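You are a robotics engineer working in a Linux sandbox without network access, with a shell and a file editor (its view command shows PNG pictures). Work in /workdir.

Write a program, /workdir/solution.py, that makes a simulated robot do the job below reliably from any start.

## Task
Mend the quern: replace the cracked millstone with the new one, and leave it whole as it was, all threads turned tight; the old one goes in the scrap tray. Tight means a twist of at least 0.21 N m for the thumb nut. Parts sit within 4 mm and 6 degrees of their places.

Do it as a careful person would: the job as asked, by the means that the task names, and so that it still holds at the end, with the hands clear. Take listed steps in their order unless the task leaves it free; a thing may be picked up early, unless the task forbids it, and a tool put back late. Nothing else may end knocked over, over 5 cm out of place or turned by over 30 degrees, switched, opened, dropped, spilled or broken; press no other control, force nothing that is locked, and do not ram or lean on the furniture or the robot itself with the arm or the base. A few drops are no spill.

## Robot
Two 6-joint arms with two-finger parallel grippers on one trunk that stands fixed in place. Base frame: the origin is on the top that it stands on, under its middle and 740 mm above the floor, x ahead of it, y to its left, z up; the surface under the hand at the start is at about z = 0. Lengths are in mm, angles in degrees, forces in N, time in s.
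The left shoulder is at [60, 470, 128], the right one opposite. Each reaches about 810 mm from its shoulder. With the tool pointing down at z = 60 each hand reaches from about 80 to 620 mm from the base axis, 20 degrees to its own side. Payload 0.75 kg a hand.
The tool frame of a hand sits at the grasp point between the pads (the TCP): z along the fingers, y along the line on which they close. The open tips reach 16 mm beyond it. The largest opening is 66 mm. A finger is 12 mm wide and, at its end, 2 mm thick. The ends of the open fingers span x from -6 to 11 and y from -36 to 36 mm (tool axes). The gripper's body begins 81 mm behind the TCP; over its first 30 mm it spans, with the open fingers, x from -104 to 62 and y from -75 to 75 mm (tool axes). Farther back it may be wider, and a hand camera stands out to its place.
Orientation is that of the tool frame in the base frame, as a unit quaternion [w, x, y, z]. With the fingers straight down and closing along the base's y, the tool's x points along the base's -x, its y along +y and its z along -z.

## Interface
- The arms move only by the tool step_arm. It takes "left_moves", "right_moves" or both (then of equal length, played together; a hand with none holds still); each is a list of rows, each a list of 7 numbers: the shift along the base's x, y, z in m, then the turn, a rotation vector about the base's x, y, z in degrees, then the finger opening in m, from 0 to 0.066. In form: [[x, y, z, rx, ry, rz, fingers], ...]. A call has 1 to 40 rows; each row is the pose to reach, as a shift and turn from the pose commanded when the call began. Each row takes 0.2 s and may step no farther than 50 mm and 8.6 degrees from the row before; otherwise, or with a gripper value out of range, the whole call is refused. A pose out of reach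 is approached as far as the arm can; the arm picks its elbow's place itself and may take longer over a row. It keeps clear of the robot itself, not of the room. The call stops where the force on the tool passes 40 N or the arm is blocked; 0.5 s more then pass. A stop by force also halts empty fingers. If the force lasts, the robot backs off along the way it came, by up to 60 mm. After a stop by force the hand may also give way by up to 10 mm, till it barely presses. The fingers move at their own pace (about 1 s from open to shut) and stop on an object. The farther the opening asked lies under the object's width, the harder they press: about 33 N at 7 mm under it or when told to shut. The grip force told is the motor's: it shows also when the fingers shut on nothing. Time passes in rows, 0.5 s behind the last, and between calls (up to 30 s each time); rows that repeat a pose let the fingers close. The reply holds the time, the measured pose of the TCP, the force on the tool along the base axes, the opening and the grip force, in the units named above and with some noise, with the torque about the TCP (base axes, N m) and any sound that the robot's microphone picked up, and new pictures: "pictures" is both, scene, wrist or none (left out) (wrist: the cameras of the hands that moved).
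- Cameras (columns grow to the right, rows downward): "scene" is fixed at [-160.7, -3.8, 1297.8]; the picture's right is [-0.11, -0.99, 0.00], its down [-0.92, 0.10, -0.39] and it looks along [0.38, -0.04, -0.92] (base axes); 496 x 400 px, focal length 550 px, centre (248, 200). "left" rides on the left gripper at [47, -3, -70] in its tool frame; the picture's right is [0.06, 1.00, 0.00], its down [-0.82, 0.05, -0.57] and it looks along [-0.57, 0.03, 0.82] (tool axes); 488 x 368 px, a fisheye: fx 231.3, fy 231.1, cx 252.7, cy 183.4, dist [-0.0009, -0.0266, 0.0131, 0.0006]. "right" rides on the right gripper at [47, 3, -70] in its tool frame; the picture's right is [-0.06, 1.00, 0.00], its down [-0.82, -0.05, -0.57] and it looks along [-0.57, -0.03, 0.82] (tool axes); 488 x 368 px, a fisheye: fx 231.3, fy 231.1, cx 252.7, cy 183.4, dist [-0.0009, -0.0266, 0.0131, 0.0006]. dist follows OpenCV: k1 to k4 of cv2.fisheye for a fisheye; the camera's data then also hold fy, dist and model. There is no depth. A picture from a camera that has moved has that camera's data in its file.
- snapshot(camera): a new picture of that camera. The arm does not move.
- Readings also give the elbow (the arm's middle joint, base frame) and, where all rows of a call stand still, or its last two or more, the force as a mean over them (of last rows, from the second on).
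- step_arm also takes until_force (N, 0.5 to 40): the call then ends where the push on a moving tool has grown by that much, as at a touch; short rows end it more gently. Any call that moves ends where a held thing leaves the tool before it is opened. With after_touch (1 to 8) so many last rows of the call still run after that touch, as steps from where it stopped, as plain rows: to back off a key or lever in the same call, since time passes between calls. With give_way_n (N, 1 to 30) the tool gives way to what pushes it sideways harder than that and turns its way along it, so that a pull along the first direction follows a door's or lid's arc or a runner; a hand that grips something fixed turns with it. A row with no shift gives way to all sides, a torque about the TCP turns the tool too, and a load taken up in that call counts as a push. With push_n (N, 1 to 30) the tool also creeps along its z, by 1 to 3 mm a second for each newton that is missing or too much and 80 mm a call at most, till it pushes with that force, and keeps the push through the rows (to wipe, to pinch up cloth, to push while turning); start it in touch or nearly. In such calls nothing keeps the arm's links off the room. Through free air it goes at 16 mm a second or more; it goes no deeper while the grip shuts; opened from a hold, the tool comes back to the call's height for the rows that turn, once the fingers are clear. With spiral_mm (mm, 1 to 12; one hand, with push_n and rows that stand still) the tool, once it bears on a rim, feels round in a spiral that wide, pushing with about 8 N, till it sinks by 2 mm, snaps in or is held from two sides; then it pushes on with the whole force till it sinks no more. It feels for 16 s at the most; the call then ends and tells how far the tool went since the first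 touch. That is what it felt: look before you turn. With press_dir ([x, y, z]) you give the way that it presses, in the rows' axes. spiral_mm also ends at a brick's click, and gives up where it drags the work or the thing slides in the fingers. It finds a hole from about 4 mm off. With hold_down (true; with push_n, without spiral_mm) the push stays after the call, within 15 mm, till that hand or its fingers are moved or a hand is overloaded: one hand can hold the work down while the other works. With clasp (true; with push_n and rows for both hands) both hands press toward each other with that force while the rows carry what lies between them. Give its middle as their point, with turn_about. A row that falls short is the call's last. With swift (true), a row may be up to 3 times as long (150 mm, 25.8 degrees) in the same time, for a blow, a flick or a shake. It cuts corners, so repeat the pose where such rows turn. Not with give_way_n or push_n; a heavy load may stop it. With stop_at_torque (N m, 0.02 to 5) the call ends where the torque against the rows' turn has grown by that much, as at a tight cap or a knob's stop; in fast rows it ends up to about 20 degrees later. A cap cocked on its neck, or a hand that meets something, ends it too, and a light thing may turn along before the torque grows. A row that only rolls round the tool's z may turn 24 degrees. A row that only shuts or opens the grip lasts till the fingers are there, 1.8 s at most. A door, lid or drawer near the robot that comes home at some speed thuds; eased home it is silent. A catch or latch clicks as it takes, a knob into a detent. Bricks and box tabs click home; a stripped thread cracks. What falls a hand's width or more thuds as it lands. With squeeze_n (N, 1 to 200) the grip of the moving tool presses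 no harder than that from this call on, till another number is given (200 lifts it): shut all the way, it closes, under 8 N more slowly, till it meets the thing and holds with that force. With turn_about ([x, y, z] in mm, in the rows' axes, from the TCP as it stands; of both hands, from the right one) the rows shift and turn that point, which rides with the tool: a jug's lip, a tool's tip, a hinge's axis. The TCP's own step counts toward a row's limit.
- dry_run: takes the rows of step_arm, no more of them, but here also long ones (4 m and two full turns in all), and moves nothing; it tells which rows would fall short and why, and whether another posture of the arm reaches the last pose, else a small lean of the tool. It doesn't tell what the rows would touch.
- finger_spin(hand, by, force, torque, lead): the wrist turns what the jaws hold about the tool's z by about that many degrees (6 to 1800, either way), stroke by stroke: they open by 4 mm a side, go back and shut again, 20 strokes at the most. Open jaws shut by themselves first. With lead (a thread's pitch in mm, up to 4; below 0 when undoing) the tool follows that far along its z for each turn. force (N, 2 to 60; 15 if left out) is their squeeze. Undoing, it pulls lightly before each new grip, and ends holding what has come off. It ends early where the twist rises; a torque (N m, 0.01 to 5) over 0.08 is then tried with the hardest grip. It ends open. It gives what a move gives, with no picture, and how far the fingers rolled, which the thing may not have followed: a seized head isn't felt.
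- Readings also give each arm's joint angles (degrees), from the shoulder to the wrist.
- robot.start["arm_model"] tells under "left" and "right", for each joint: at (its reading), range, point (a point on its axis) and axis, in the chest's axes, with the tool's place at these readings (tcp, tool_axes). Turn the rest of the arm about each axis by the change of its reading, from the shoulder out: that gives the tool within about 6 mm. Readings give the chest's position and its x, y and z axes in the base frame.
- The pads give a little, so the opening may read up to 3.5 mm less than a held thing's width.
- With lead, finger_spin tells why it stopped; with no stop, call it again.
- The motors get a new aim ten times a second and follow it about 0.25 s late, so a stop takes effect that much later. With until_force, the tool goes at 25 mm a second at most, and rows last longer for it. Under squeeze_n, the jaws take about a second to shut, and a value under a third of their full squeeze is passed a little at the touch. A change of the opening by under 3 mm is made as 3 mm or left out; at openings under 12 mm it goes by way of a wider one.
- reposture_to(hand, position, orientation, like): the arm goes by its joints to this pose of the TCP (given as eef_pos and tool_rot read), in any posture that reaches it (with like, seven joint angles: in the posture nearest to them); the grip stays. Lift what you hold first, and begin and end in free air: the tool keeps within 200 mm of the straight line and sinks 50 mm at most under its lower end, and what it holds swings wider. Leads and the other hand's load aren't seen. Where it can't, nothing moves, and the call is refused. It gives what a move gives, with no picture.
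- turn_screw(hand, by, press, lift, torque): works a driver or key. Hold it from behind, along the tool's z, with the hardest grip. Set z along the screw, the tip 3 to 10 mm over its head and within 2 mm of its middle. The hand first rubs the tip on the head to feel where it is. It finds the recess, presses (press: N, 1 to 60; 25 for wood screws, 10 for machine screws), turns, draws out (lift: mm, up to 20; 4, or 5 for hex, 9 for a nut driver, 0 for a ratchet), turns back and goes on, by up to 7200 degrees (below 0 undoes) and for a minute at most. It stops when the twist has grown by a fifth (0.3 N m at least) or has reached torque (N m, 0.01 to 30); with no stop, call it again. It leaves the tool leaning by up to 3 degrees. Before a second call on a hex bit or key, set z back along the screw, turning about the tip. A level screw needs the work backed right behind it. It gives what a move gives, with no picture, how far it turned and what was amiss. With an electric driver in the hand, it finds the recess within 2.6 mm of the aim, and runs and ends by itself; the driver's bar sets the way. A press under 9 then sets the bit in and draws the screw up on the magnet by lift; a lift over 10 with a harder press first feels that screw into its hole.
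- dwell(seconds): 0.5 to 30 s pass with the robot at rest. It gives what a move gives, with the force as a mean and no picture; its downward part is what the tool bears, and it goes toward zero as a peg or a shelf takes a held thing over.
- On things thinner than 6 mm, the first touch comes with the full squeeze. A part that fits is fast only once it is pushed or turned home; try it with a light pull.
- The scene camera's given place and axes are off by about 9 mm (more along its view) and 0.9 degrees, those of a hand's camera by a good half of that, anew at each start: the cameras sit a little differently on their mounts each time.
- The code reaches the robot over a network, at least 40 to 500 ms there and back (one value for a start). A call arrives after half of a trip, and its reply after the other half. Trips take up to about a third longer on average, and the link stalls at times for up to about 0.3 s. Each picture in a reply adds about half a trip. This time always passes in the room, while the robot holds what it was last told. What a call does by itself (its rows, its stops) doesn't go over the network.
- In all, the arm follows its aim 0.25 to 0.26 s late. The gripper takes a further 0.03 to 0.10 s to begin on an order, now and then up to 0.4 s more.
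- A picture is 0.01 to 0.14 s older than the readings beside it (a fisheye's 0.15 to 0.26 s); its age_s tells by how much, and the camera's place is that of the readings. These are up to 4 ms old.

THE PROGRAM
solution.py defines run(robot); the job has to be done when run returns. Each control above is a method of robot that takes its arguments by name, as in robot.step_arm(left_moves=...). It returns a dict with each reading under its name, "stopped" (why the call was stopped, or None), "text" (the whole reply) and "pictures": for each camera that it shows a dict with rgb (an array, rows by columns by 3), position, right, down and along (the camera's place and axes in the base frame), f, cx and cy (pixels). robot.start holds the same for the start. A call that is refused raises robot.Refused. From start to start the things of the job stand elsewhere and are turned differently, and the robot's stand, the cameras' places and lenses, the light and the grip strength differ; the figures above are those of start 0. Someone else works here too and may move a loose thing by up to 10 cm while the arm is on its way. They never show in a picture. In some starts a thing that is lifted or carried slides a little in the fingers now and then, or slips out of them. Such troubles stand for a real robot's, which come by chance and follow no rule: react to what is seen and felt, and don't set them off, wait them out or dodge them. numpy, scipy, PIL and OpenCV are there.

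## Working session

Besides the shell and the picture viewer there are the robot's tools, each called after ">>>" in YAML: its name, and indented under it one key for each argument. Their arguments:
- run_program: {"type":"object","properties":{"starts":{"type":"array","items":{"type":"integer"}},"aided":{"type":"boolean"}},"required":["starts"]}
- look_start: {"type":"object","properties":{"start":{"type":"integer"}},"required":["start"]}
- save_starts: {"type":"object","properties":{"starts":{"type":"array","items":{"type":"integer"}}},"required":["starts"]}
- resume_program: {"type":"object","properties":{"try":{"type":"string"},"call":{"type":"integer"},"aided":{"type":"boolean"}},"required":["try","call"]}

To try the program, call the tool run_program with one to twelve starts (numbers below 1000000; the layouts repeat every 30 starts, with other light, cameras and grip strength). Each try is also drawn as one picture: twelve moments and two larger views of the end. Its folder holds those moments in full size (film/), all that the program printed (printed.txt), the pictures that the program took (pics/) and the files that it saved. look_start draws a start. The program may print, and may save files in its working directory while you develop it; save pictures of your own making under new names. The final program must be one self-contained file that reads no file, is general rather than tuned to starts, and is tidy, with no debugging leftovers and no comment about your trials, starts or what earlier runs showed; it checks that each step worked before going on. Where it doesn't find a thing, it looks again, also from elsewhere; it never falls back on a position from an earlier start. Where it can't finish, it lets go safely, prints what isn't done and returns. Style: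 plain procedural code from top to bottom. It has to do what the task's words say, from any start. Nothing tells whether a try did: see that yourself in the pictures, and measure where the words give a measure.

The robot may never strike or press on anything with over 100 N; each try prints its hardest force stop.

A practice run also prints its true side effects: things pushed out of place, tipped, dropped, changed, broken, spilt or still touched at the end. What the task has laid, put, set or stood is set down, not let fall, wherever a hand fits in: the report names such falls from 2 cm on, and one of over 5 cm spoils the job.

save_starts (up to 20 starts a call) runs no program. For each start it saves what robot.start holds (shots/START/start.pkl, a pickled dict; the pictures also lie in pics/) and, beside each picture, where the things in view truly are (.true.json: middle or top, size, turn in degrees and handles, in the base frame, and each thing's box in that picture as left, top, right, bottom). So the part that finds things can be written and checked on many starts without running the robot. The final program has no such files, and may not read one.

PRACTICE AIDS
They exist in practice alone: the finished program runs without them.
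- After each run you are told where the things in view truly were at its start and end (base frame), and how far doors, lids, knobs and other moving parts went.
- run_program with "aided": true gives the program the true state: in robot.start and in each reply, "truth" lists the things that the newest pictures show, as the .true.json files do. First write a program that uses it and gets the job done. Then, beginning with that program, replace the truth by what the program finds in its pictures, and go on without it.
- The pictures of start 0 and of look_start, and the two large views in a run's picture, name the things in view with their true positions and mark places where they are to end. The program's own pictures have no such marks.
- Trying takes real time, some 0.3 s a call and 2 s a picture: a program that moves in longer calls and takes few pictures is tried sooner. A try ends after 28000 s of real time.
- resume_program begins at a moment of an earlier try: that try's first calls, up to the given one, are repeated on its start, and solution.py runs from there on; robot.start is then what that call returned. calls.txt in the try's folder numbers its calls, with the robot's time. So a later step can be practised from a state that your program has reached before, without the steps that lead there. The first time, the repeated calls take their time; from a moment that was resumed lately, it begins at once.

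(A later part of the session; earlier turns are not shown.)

View /workdir/v/a.png

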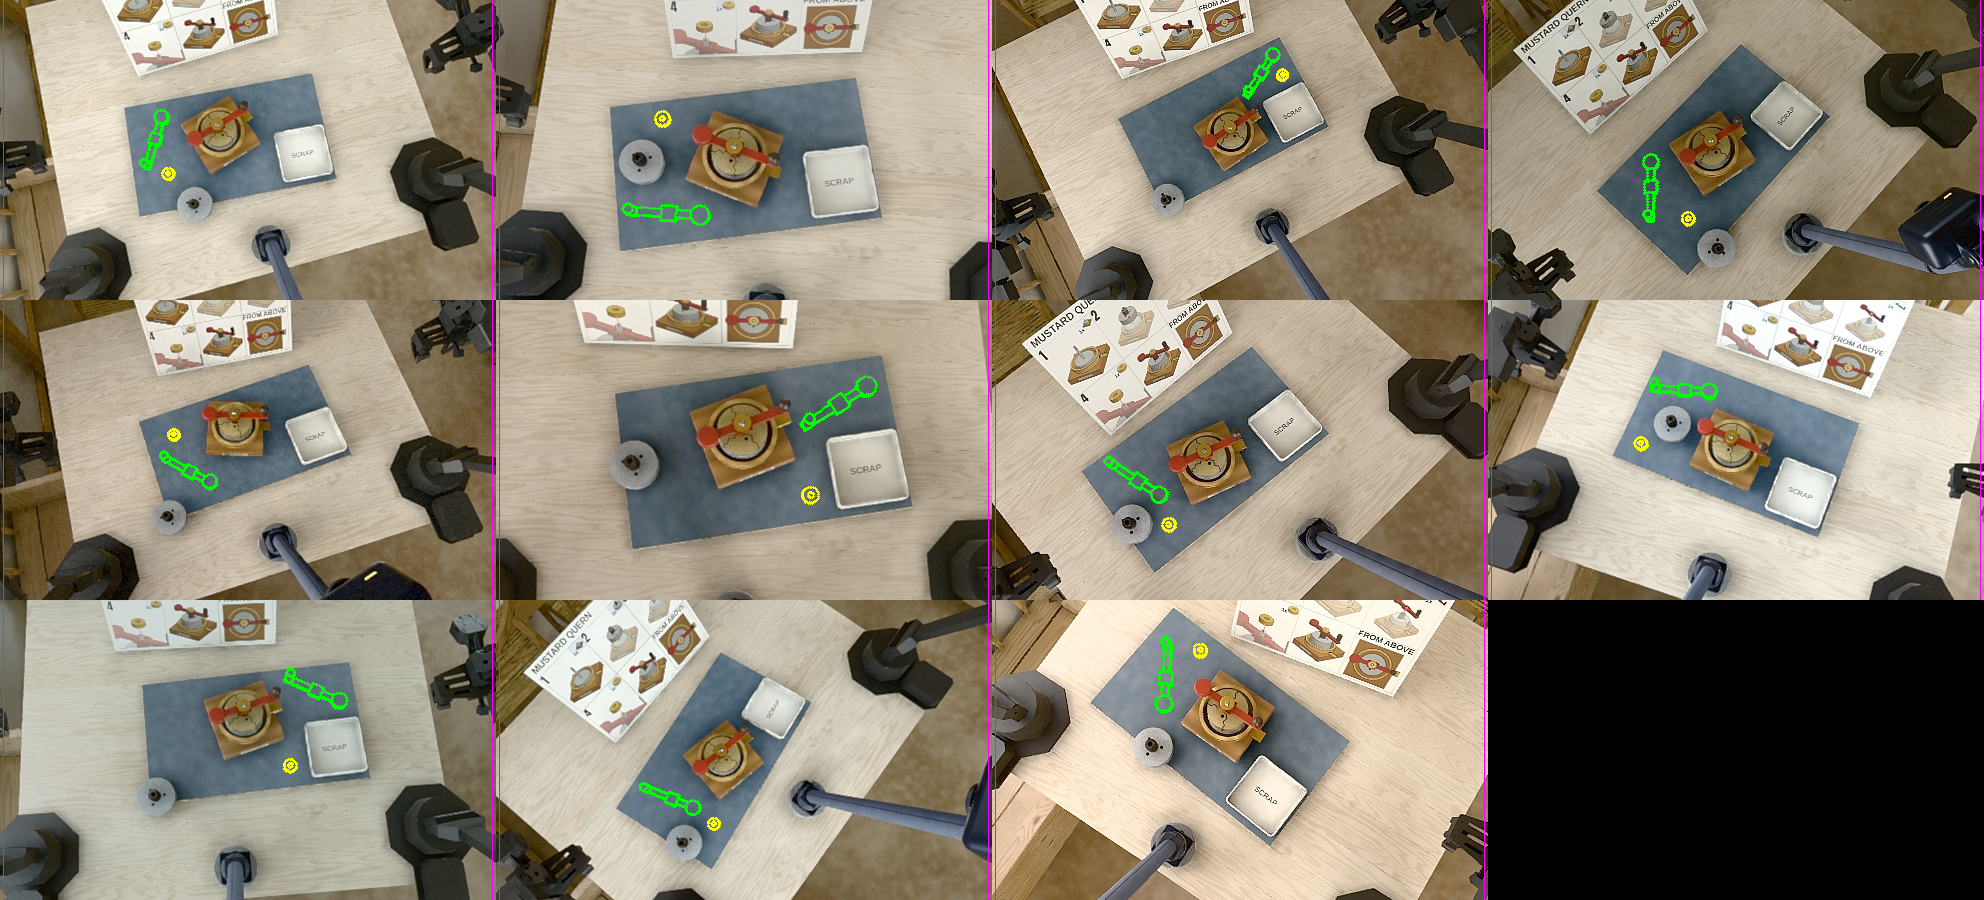

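```bash
cd /workdir && ls && cat build.sh && wc -l src/* hx.py && cat src/a_head.py src/b_pose.py
```

```text
__pycache__
an1.py
an2.py
build.sh
cal.py
core.py
dev.py
errmodel.py
fitall.py
geo.py
hx.py
model.pkl
mont.py
p1.py
pics
runs
shots
solution.py
src
start0
t1.py
t2.py
t3.py
t4.py
t5.py
t6.py
t7.py
t8.py
t9.py
v
vis.py
cd /workdir; cat $(ls src/[a-y]_*.py) > core.py
   48 src/a_head.py
  145 src/b_pose.py
  146 src/c_motion.py
  256 src/d_vision.py
  105 src/e_calib.py
  110 src/f_parts.py
   66 hx.py
  876 total
"""Mend the quern: nut and crank off, cracked stone to the tray, new stone on, crank and nut back.

Each arm first calibrates itself on pictures of the quern. Parts are found by fitting their
outlines to the pictures. Lengths are in mm, angles in degrees, poses are 4 x 4 matrices.
"""
from types import SimpleNamespace

import cv2
import numpy as np
from scipy.optimize import least_squares

HANDS = ("left", "right")
OPEN = 66.0
TIP = 16.0                     # the fingers reach this far beyond the TCP
BOARD_Z = 11.0
SLIDE = 28                     # pixels that an outline is slid in a search
DOWN = np.diag([-1.0, 1.0, -1.0, 1.0])

# Solids in a part's own frame, whose origin is the middle of its underside:
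# ("box", x0, x1, y0, y1, z0, z1), ("rod", x, y, radius, z0, z1), ("tube" or "lip", inner, outer, z0, z1)
# and ("spot", x, y, radius, z, z) for a hole in a face.
BASE = [("box", -78, 78, -78, 78, 0, 26.1), ("tube", 59, 63.3, 26.1, 47), ("lip", 56.1, 64.9, 45, 53.7),
        ("rod", 0, 0, 45.9, 26.1, 54), ("rod", 0, 0, 5, 54, 126)]
STONE = [("rod", 0, 0, 45, 0, 23), ("rod", 0, 0, 12, 23, 50), ("box", -8, 8, -8, 8, 50, 58)]
CRANK = [("box", -14.9, 14.9, -14.9, 14.9, 0, 9), ("box", -63, 84.3, -7.8, 7.8, 0, 7),
         ("rod", -63.3, 0, 18.5, 0, 14), ("rod", 74.3, 0, 9.4, 7, 45)]
NUT = [("rod", 0, 0, 14.8, 0, 12.2), ("spot", 0, 0, 5.1, 12.6, 12.6)]
TRAY = [("box", -67.5, 67.5, -67.5, 67.5, 0, 22)]
STONE_SEAT, CRANK_SEAT, NUT_SEAT, SPINDLE_TOP = 54.0, 104.0, 113.0, 128.0     # heights over the base's underside

# A finger, as x, y (outward from its pad) and z in the tool frame: its end and the corners of its hull.
FINGER_END = [(8, 0, 16), (-2, 0, 16)]
FINGER_HULL = [(9, 0, 16), (-2.5, 0, 16), (9, 2, 16), (-16, 0, -70), (22, 0, -70), (22, 45, -55), (22, 34, -36)]

SLACK = np.array([0.25, 1.6, 0.3, 0.1, 0.1, 0.4])    # friction band of each joint
SAG = np.array([0.0, 0.1, -0.45, 0.0, 0.0, 0.0])     # bend of each joint at 300 mm of lever

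# Calibration views: lean, roll, swing round the quern and distance.
VIEWPOINTS = [(0, 0, 0, 170), (0, 80, 0, 0), (0, 160, 0, 0), (32, 150, 0, 0), (30, 50, 35, 0), (38, 0, 0, 170),
              (30, -50, -35, 0), (0, -150, 0, 0), (0, -70, 0, 0), (10, 0, 0, 0)]

S = SimpleNamespace()                                # what is known in this run


class Stuck(Exception):
    """A step that could not be done."""


# ---------------------------------------------------------------- poses and kinematics

def pose(shift=(0, 0, 0), turn=(0, 0, 0)):
    T = np.eye(4)
    T[:3, :3] = cv2.Rodrigues(np.radians(np.array(turn, float)))[0]
    T[:3, 3] = shift
    return T


def step(v):
    return pose(v[:3], v[3:])


def up(z):
    return pose((0, 0, z))


def spin(angle):
    return pose(turn=(0, 0, angle))


def inv(T):
    return np.linalg.inv(T)


def put(T, points):
    return np.asarray(points, float) @ T[:3, :3].T + T[:3, 3]


def rotvec(R):
    v = np.array([R[2, 1] - R[1, 2], R[0, 2] - R[2, 0], R[1, 0] - R[0, 1]]) / 2
    sine, cosine = np.linalg.norm(v), (R[0, 0] + R[1, 1] + R[2, 2] - 1) / 2
    if cosine < -0.9:
        return np.degrees(cv2.Rodrigues(R[:3, :3].copy())[0].ravel())
    return np.degrees(v * (np.arctan2(sine, cosine) / sine if sine > 1e-9 else 1.0))


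def gap(A, B):
    """Shift and turn, in the outer frame, that take pose B to pose A."""
    return np.r_[A[:3, 3] - B[:3, 3], rotvec(A[:3, :3] @ B[:3, :3].T)]


def moved(T, v):
    M = pose(turn=v[3:]) @ T
    M[:3, 3] = T[:3, 3] + v[:3]
    return M


def wrap(angle, period=360.0):
    return (angle + period / 2) % period - period / 2


def yaw_of(T):
    return np.degrees(np.arctan2(T[1, 0], T[0, 0]))


def tilt_of(T):
    return np.degrees(np.arccos(np.clip(T[2, 2], -1, 1)))


def apart(A, B):
    return np.hypot(*(A[:2, 3] - B[:2, 3]))


def forward(arm, q):
    """Tool pose and Jacobian (per degree) at the joint angles q."""
    T, axes, points = np.eye(4), [], []
    for axis, point, angle in zip(arm.axes, arm.points, q - arm.zero):
        axes.append(T[:3, :3] @ axis)
        points.append(put(T, point))
        joint = pose(turn=axis * angle)
        joint[:3, 3] = point - joint[:3, :3] @ point
        T = T @ joint
    T = T @ arm.tool
    return T, np.c_[np.radians(np.cross(axes, T[:3, 3] - np.array(points))), axes].T


def inverse(arm, T, q):
    """Joint angles near q for the tool pose T, or None."""
    for _ in range(40):
        now, J = forward(arm, q)
        change = np.linalg.solve(J.T @ J + 1e-4 * np.eye(6), J.T @ gap(T, now))
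        q = q + change * min(1.0, 25.0 / (abs(change).max() + 1e-9))
        if abs(change).max() < 1e-3:
            return q if np.linalg.norm(gap(T, now)) < 0.1 else None
    return None


def bend(arm, q):
    return SAG * forward(arm, q)[1][2] / np.radians(300.0)


def true_pose(arm, q):
    return forward(arm, q + arm.offsets + bend(arm, q))[0]


def joints_for(arm, T):
    """Joint readings at which the tool truly is at T, or None if that is out of comfortable reach."""
    side = np.sign(arm.points[0][1])
    q = np.array([-side * heading(arm, T), 10.0, 90.0, 0.0, 70.0, 0.0])
    q = inverse(arm, T, q)
    if q is None:
        return None
    q = wrap(q - arm.offsets - bend(arm, q))
    margin = np.array([3, 5, 13, 3, 3, 3])
    return q if ((q > arm.limits[:, 0] + margin) & (q < arm.limits[:, 1] - margin)).all() else None


def heading(arm, T):
    d = T[:2, 3] - arm.points[0][:2]
    return np.degrees(np.arctan2(d[1], d[0]))


def aim(arm, point, lean=0.0, roll=0.0):
    """Tool pose at a point: fingers down, leaning away from the shoulder, camera on the shoulder's side."""
    at = pose(point)
    return at @ spin(heading(arm, at)) @ pose(turn=(0, -lean, 0)) @ spin(roll) @ DOWN


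def make_arm(hand, start):
    model, used = start["arm_model"][hand], [0, 1, 3, 4, 5, 6]
    chest = np.array(start["chest position"])
    tool = pose(np.array(model["tcp"]) + chest, rotvec(np.array(model["tool_axes"]).T))
    axes = np.array(model["axis"])[used]
    arm = SimpleNamespace(name=hand, tool=tool, axes=axes / np.linalg.norm(axes, axis=1, keepdims=True),
                          points=np.array(model["point"])[used] + chest, zero=np.array(model["at"])[used],
                          limits=np.array(model["range"])[used], offsets=np.zeros(6), slack=SLACK / 2,
                          fingers=OPEN, load=None, held=None)
    read_arm(arm, start)
    arm.command = arm.q
    arm.mount = inv(arm.read) @ camera_pose(start["pictures"][hand])
    return arm


def read_arm(arm, reply):
    w, *v = np.array(reply[arm.name + "_tool_rot"], float)
    size = np.linalg.norm(v)
    arm.read = pose(reply[arm.name + "_eef_pos"], np.array(v) / size * 2 * np.degrees(np.arctan2(size, w)))
    rough = np.delete(reply[arm.name + "_joint angles"], 2)
    fine = inverse(arm, arm.read, rough)
    arm.q = rough if fine is None else fine
    arm.at = true_pose(arm, arm.q)
    arm.width = reply[arm.name + "_grip_width"]
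```

```bash
cd /workdir && cat src/c_motion.py src/d_vision.py
```

```text
# ---------------------------------------------------------------- motion

def call(control, **arguments):
    reply = getattr(S.robot, control)(**arguments)
    for arm in S.arms.values():
        read_arm(arm, reply)
        if arm.load is not None:
            arm.load.at = arm.at @ arm.held
    return reply


def send(arm, goals, start=None, **options):
    """Plays joint goals, one a row, and takes up each joint's friction ahead of its move."""
    last = arm.q if start is None else start
    origin, offset, rows = forward(arm, arm.command)[0], arm.command - last - arm.slack, []
    for q in goals:
        arm.slack = np.clip(arm.slack + 8 * (q - last), 0, SLACK)
        arm.command, last = q + offset + arm.slack, q
        change = gap(forward(arm, arm.command)[0], origin)
        rows.append([*map(float, change / [1000, 1000, 1000, 1, 1, 1]), arm.fingers / 1000])
    reply = call("step_arm", **{arm.name + "_moves": rows}, pictures="none", **options)
    if reply["stopped"] or "out of reach" in reply["text"]:
        arm.command = arm.q + offset + arm.slack
    arm.slack = np.clip(arm.slack + last - arm.q, 0, SLACK)
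    return reply


def path(arm, start, end, pace):
    """Joint goals that take the tool along a straight line, easing in at the end."""
    a, b = true_pose(arm, start)[:3, 3], true_pose(arm, end)[:3, 3]
    count, goals = int(np.linalg.norm(b - a) / pace) + 1, [start]
    for f in np.r_[np.arange(1, count), count - 0.3, count] / count:
        q = start + f * (end - start)
        straight = inverse(arm, pose(a + f * (b - a) - true_pose(arm, q)[:3, 3]) @ forward(arm, q)[0], q)
        q = q if straight is None or abs(straight - q).max() > 25 else straight
        change = forward(arm, q)[1] * (q - goals[-1])
        pieces = max(np.linalg.norm(change[:3].sum(1)) / 32, np.linalg.norm(change[3:].sum(1)) / 6,
                     abs(q - goals[-1]).max() / 6)
        goals += list(np.linspace(goals[-1], q, int(pieces) + 2)[1:])
    return goals[1:]


def glide(arm, T, pace=25.0, **options):
    """Moves the tool straight to T. Returns the last reply."""
    end, start = joints_for(arm, T), arm.q
    if end is None:
        raise Stuck(f"the {arm.name} arm does not reach {np.round(T[:3, 3])}")
    goals = path(arm, start, end, pace)
    for k in range(0, len(goals), 20):
        reply = send(arm, goals[k:k + 20], start, **options)
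        start = goals[k:k + 20][-1]
        if reply["stopped"]:
            break
    return reply


def settle(arm, T, across=0.6, along=1.0, tries=8):
    """Creeps to T, sparing the sticky shoulder and elbow where it can. Tells whether it got there."""
    weight = 1 / np.array([across, across, along, 0.7, 0.7, 0.7])
    for left in range(tries, -1, -1):
        error = gap(T, arm.at) * weight
        if max(np.hypot(*error[:2]), abs(error[2]), np.hypot(*error[3:5]), abs(error[5])) < 1:
            return True
        if left:
            J, options = forward(arm, arm.q)[1] * weight[:, None], []
            for moving in ([1, 1, 1, 1, 1, 1], [1, 0, 1, 1, 1, 1], [1, 1, 0, 1, 1, 1], [1, 0, 0, 1, 1, 1]):
                change = np.linalg.lstsq(J * moving, error, rcond=None)[0]
                options.append((np.sum((error - J @ change) ** 2) + 0.3 * (moving[1] + moving[2]), change))
            change = 0.85 * min(options, key=lambda option: option[0])[1]
            count = 2 + int(np.linalg.norm(gap(T, arm.at)) / 5)
            send(arm, [arm.q + change * k / count for k in range(1, count + 1)])
    return False


def roll(arm, angle, pace=20.0, **options):
    """Turns the wrist alone; a positive angle is counter-clockwise from above."""
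    turn = angle * np.sign(forward(arm, arm.q)[1][5, 5]) * np.eye(6)[5]
    calls = int(abs(angle) / 170) + 1
    for _ in range(calls):
        count = int(abs(angle) / calls / pace) + 1
        reply = send(arm, [arm.q + turn * k / count / calls for k in range(1, count + 1)], **options)
    return reply


def rolled(arm):
    """How far the wrist stands from its middle, counter-clockwise from above."""
    return arm.q[5] * np.sign(forward(arm, arm.q)[1][5, 5])


def grip(arm, opening, squeeze=200):
    """Opens or shuts the fingers where the hand stands. Returns their width."""
    arm.fingers = opening
    send(arm, [arm.q] * 2, squeeze_n=squeeze)
    return arm.width


def photo(arm=None):
    """A new view from a hand's camera, or from the scene camera."""
    call("dwell", seconds=0.5)
    camera = arm.name if arm else "scene"
    return make_view(S.robot.snapshot(camera=camera)["pictures"][camera], arm)


def leaned(arm, T):
    """The pose T, leaning away from the shoulder as far as the arm needs to reach it."""
    axis = spin(heading(arm, T))[:3, 1]
    for lean in range(0, 40, 3):
        if joints_for(arm, up(5) @ moved(T, np.r_[0, 0, 0, -lean * axis])) is not None:
            return moved(T, np.r_[0, 0, 0, -lean * axis])
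    return T


def travel(arm, T, pace=28.0):
    """Takes the tool, and what it holds, to T over whatever stands between."""
    line = np.linspace(arm.at[:2, 3], T[:2, 3], 30)
    if np.linalg.norm(line[0] - line[-1]) > 12:
        near = np.linalg.norm(line - S.base.at[:2, 3], axis=1).min() < 150
        top = BOARD_Z + (65 if not near else CRANK_SEAT + 49 if S.crank.mounted else SPINDLE_TOP)
        height = top + 14 + (TIP if arm.load is None else arm.load.hang)
        for via in (arm.at, T):
            if via[2, 3] < height - 3:
                glide(arm, leaned(arm, up(height - via[2, 3]) @ via), pace)
    glide(arm, T, pace if T[2, 3] > arm.at[2, 3] - 20 else 15)


def rest_pose(arm):
    return aim(arm, (290, 440 * np.sign(arm.points[0][1]), 250))


def withdraw(arm):
    """Takes a hand up and out to its side, clear of the work and of the scene camera's view."""
    if apart(arm.at, rest_pose(arm)) > 40:
        if arm.at[2, 3] < 200:
            glide(arm, leaned(arm, up(205 - arm.at[2, 3]) @ arm.at))
        glide(arm, rest_pose(arm), 32)


def align_command(arm):
    """Sets the arm's commanded pose anew, so that the program knows it exactly."""
    T = forward(arm, arm.command)[0]
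    turn = np.radians(rotvec(T[:3, :3]))
    half = np.linalg.norm(turn) / 2
    call("reposture_to", hand=arm.name, position=T[:3, 3].tolist(),
         orientation=[float(np.cos(half)), *(np.sin(half) / 2 / half * turn).tolist()])


# ---------------------------------------------------------------- cameras and outlines

def camera_pose(picture):
    return pose(picture["position"], rotvec(np.array([picture["right"], picture["down"], picture["along"]]).T))


def project(lens, P):
    """Pixels of points given in the camera's frame."""
    r = np.hypot(P[..., 0], P[..., 1]) + 1e-9
    if lens.get("model") == "fisheye":
        angle = np.arctan2(r, P[..., 2])
        scale = angle * np.polyval([*lens["dist"][::-1], 1.0], angle ** 2) / r
    else:
        scale = 1 / np.maximum(P[..., 2], 1.0)
    return P[..., :2] * scale[..., None] * [lens["f"], lens.get("fy", lens["f"])] + [lens["cx"], lens["cy"]]


def ray(lens, pixel):
    v = (np.asarray(pixel, float) - [lens["cx"], lens["cy"]]) / [lens["f"], lens.get("fy", lens["f"])]
    r = np.hypot(v[..., 0], v[..., 1]) + 1e-9
    angle = np.arctan(r)
    if lens.get("model") == "fisheye":
        for _ in range(8):
            angle = r / np.polyval([*lens["dist"][::-1], 1.0], angle ** 2)
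    return np.concatenate([v * (np.sin(angle) / r)[..., None], np.cos(angle)[..., None]], -1)


def make_view(picture, arm=None):
    """A picture with its camera's pose, a colour-stressed copy and the mask of its usable pixels."""
    rgb = np.asarray(picture["rgb"], np.float32)
    grey = rgb.mean(2, keepdims=True)
    view = SimpleNamespace(lens=picture, rgb=rgb, vivid=cv2.GaussianBlur(2 * rgb - grey, (0, 0), 0.7), arm=arm,
                           clear=np.zeros(rgb.shape[:2], np.uint8))
    view.clear[3:-3, 3:-3] = 1
    if arm is None:
        view.at = S.scene_fix @ camera_pose(picture)
        return view
    view.q, view.at = arm.q, arm.at @ arm.mount
    rows, columns = np.indices(view.clear.shape)
    view.clear[np.hypot(columns - picture["cx"], rows - picture["cy"]) > 238] = 0
    for side in (-1, 1):
        P = put(inv(arm.mount), (np.array(FINGER_HULL, float) + [0, arm.width / 2, 0]) * [1, side, 1])
        ring = P[cv2.convexHull(np.float32(P[:, :2] / P[:, 2:]), returnPoints=False).ravel()]
        border = np.int32(project(picture, np.linspace(ring, np.roll(ring, -1, 0), 12, axis=1).reshape(-1, 3)))
        cv2.fillPoly(view.clear, [border], 0)
        cv2.polylines(view.clear, [border], True, 0, 7)
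    return view


def usable(view, pixels):
    p = np.round(pixels).astype(int)
    return view.clear[p[..., 1].clip(0, view.clear.shape[0] - 1), p[..., 0].clip(0, view.clear.shape[1] - 1)] > 0


def circle(x, y, radius, z, count):
    a = np.arange(count) * 2 * np.pi / count
    return np.c_[x + radius * np.cos(a), y + radius * np.sin(a), np.full(count, z)], np.c_[-np.sin(a), np.cos(a), 0 * a]


def segment(a, b, count):
    a, b = np.array(a, float), np.array(b, float)
    return a + (b - a) * (np.arange(count)[:, None] + 0.5) / count, np.tile((b - a) / np.linalg.norm(b - a), (count, 1))


def edges(solid, eye):
    """Points and directions along the edges and silhouettes of a solid."""
    kind, z0, z1 = solid[0], solid[-2], solid[-1]
    if kind == "box":
        x0, x1, y0, y1 = solid[1:5]
        corners, found = [(x0, y0), (x1, y0), (x1, y1), (x0, y1)], []
        for a, b in zip(corners, corners[1:] + corners[:1]):
            count = 3 + 5 * round(np.hypot(a[0] - b[0], a[1] - b[1]) / 20)
            found += [segment((*a, z), (*b, z), count) for z in (z0, z1)] + [segment((*a, z0), (*a, z1), 3)]
        return found
    if kind == "lip":
        P, along = circle(0, 0, (solid[1] + solid[2]) / 2, (z0 + z1) / 2, 60)
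        out = np.cross(along, P - eye)
        out *= (solid[2] - solid[1]) / 2 / np.linalg.norm(out, axis=1, keepdims=True)
        return [(P + out, along), (P - out, along)]
    if kind == "spot":
        return [circle(*solid[1:5], 12)]
    x, y, radius = solid[1:4] if kind == "rod" else (0, 0, solid[2])
    found = [circle(x, y, radius, z, 60 if radius > 25 else 28) for z in ((z0, z1) if kind == "rod" else (z0,))]
    for side in (-1, 1):
        a = np.arctan2(eye[1] - y, eye[0] - x) + side * np.arccos(min(1, radius / np.hypot(eye[0] - x, eye[1] - y)))
        rim = x + radius * np.cos(a), y + radius * np.sin(a)
        found.append(segment((*rim, z0), (*rim, z1), 6))
    return found


def between(start, d, low, high):
    d = np.where(abs(d) < 1e-9, 1e-9, d)
    return np.minimum((low - start) / d, (high - start) / d), np.maximum((low - start) / d, (high - start) / d)


def within(start, d, radius):
    a, b = (d[:, :2] ** 2).sum(1) + 1e-12, d[:, :2] @ start[:2]
    square = b * b - a * (start[:2] @ start[:2] - radius ** 2)
    root = np.sqrt(np.maximum(square, 0))
    return np.where(square > 0, (-b - root) / a, 9), np.where(square > 0, (-b + root) / a, 9)


def hidden(solids, eye, P):
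    """Which points lie behind one of the solids, seen from the eye."""
    d, hit = P - eye, np.zeros(len(P), bool)
    for solid in solids:
        kind = solid[0]
        skin = 1.5 if kind == "lip" else 0.3
        spans = [between(eye[2], d[:, 2], solid[-2] + skin, solid[-1] - skin)]
        if kind == "box":
            spans += [between(eye[k], d[:, k], solid[1 + 2 * k] + skin, solid[2 + 2 * k] - skin) for k in (0, 1)]
        elif kind == "rod":
            spans.append(within(eye - [solid[1], solid[2], 0], d, solid[3] - skin))
        elif kind == "spot":
            continue
        else:
            spans.append(within(eye, d, solid[2] - skin))
        enter, leave = np.max(spans, 0)[0].clip(0), np.min(spans, 0)[1].clip(None, 1)
        through = enter < leave
        if kind in ("tube", "lip"):
            hole = within(eye, d, solid[1] + skin)
            through &= (enter < hole[0]) | (leave > hole[1])
        hit |= through
    return hit


def outline(view, solids, T, others=()):
    """Visible edge points of a part at the pose T: in the part's frame, as pixels, and their normals."""
    to_camera = inv(view.at) @ T
    eye = inv(to_camera)[:3, 3]
    found = [edge for solid in solids for edge in edges(solid, eye)]
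    P, along = np.vstack([e[0] for e in found]), np.vstack([e[1] for e in found])
    seen = ~hidden(solids, eye, P)
    for other, place in others:
        seen &= ~hidden(other, put(inv(place) @ T, eye), put(inv(place) @ T, P))
    return (P[seen], *pixels_and_normals(view.lens, to_camera, P[seen], along[seen]))


def pixels_and_normals(lens, to_camera, P, along):
    pixels = project(lens, put(to_camera, P))
    tangent = project(lens, put(to_camera, P + 0.1 * along)) - pixels
    return pixels, tangent[:, ::-1] * [-1, 1] / (np.linalg.norm(tangent, axis=1, keepdims=True) + 1e-12)


def nearest_edges(image, pixels, normals, reach):
    """For each pixel the picture's edge along its normal, and how much that edge counts (0 to 1)."""
    s = np.arange(-reach - 1.5, reach + 1.51, 0.5)
    line = pixels[:, None] + normals[:, None] * s[None, :, None]
    aside = (normals[:, ::-1] * [-1, 1])[:, None]
    colour = sum(cv2.remap(image, np.float32(line + k * aside), None, cv2.INTER_LINEAR, borderMode=cv2.BORDER_REPLICATE)
                 for k in (-1.2, 0, 1.2)) / 3
    slope = np.linalg.norm(colour[:, 4:] - colour[:, :-4], axis=2) / np.sqrt(colour[:, 2:-2].mean(2).clip(0) + 15)
    before, here, after, s = slope[:, :-2], slope[:, 1:-1], slope[:, 2:], s[3:-3]
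    score = ((here >= before) & (here > after)) * np.minimum(here, 3 + 0.2 * here) * np.exp(-0.85 * (s / reach) ** 2)
    pick = np.arange(len(pixels)), score.argmax(1)
    bow = np.minimum(before[pick] - 2 * here[pick] + after[pick], -1e-6)
    offset = s[pick[1]] + np.clip(0.25 * (before[pick] - after[pick]) / bow, -0.5, 0.5)
    return pixels + normals * offset[:, None], (score[pick] > 0) * np.clip((here[pick] - 0.5) / 1.5, 0, 1)


def match(view, solids, T, reach, others=()):
    """Pairs a part's visible edge points with edges in the picture."""
    P, pixels, normals = outline(view, solids, T, others)
    keep = usable(view, pixels)
    if not keep.any():
        return P[keep], pixels[keep], normals[keep], np.zeros(0)
    found, weight = nearest_edges(view.vivid, pixels[keep], normals[keep], reach)
    return P[keep], found, normals[keep], weight


def misfit(lens, to_camera, pairs):
    P, found, normals, _ = pairs
    return ((project(lens, put(to_camera, P)) - found) * normals).sum(1)


def refine(views, solids, T, spread, others=(), prior=None, reaches=(8, 6, 4, 3, 3, 2, 2)):
    """Fits a part's pose to the views. spread: how far each of its six values may be from the prior's.

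    Returns the pose and the share of its visible outline that the pictures confirm."""
    prior, stiffness = T if prior is None else prior, 4 / np.array(spread, float) ** 2
    for reach in reaches:
        pairs = [match(view, solids, T, reach, others) for view in views]
        weight = np.concatenate([p[3] for p in pairs])
        if len(weight) < 8:
            return T, 0.0
        for _ in range(3):
            errors = [np.concatenate([misfit(view.lens, inv(view.at) @ T @ step(v), p) for view, p in zip(views, pairs)])
                      for v in np.vstack([np.zeros(6), 1e-3 * np.eye(6)])]
            error, J = errors[0], (np.array(errors[1:]) - errors[0]).T / 1e-3
            w = weight / (1 + (4 * error / reach) ** 2)
            drift = gap(inv(prior) @ T, np.eye(4))
            T = T @ step(-np.linalg.solve(J.T @ (J * w[:, None]) + np.diag(stiffness),
                                          J.T @ (w * error) + stiffness * drift))
    return T, np.mean((abs(error) < 0.9) * np.minimum(1, 3 * weight))


def likeness(view, part):
    """How well each pixel has the part's colour (0 to 1)."""
    logs = np.log(cv2.GaussianBlur(view.rgb, (0, 0), 1) + 6)
    return np.exp(-0.5 * (((logs[..., ::2] - logs[..., 1:2] - part.tint[0]) / part.tint[1]) ** 2).sum(2))


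def painted(view, part, T):
    """How well the part's marks have its colour, if it is at T."""
    pixels = project(view.lens, put(inv(view.at) @ T, part.marks))
    column, row = np.round(pixels[usable(view, pixels)]).astype(int).T
    return np.percentile(likeness(view, part)[row, column], 65) if len(row) else 0.0


def evidence(view, part):
    """Padded maps: how strong the picture's edges are in eight directions, and the part's colour."""
    image = cv2.GaussianBlur(view.vivid, (0, 0), 1)
    scale = 4 * np.sqrt(image.mean(2).clip(0) + 15)
    gx, gy, maps = cv2.Sobel(image, cv2.CV_32F, 1, 0), cv2.Sobel(image, cv2.CV_32F, 0, 1), []
    for a in np.arange(8) * np.pi / 8:
        across, along = gx * np.cos(a) + gy * np.sin(a), gy * np.cos(a) - gx * np.sin(a)
        maps.append(np.clip((np.linalg.norm(across, axis=2) - np.linalg.norm(along, axis=2)) / scale, 0, 1.5))
    maps = [np.where(view.clear > 0, m, 0.15).astype(np.float32) for m in maps + [likeness(view, part)]]
    return [np.pad(cv2.GaussianBlur(m, (0, 0), 1.5), 2 * SLIDE + 1, constant_values=0.15) for m in maps]


def slide(view, maps, part, T):
    """Slides the part's outline over the picture. Returns the best score and the pose there."""
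    def mean(layers, pixels):
        corners = np.round(pixels).astype(int).clip(-SLIDE, np.array(view.clear.shape[::-1]) + SLIDE) + SLIDE + 1
        return sum(maps[k][v:v + 2 * SLIDE + 1:2, u:u + 2 * SLIDE + 1:2] for k, (u, v) in zip(layers, corners)) / len(pixels)

    P, pixels, normals = outline(view, part.solids, T)
    marks = project(view.lens, put(inv(view.at) @ T, part.marks))
    directions = np.round(np.arctan2(normals[:, 1], normals[:, 0]) / np.pi * 8).astype(int) % 8
    score = mean(directions, pixels) * (0.3 + mean([8] * len(marks), marks))
    row, column = np.unravel_index(score.argmax(), score.shape)
    middle, eye = put(T, P.mean(0)), view.at[:3, 3]
    sight = view.at[:3, :3] @ ray(view.lens, project(view.lens, put(inv(view.at), middle)) + 2 * np.array([column, row]) - SLIDE)
    if sight[2] > -0.15:
        return 0.0, T
    return score.max(), pose(eye + sight * (middle[2] - eye[2]) / sight[2] - middle) @ T


def search(view, part, guesses, spread, others=()):
    """The best fit of a part near any of the guesses: its pose and how sure it is (0 to 1)."""
    maps, hits = evidence(view, part), [(0, T) for T in guesses]
    for keep in (16, 5):
        hits = sorted((slide(view, maps, part, T) for _, T in hits), key=lambda hit: -hit[0])[:keep]
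    fits = [refine([view], part.solids, T, spread, others) for _, T in hits]
    return max(((T, share * min(1, 2.5 * painted(view, part, T))) for T, share in fits), key=lambda fit: fit[1])


def around(view, part, centre, radius):
    """Upright guesses that cover a square round a point, at all turns of the part."""
    spacing = 1.6 * SLIDE * np.linalg.norm(view.at[:3, 3] - centre) / view.lens["f"]
    offsets = spacing * np.arange(-int(radius / spacing + 0.5), int(radius / spacing + 0.5) + 1)
    return [pose(centre + np.array([x, y, 0]), (0, 0, yaw)) for x in offsets for y in offsets
            for yaw in np.arange(0, part.period, 15)]
```

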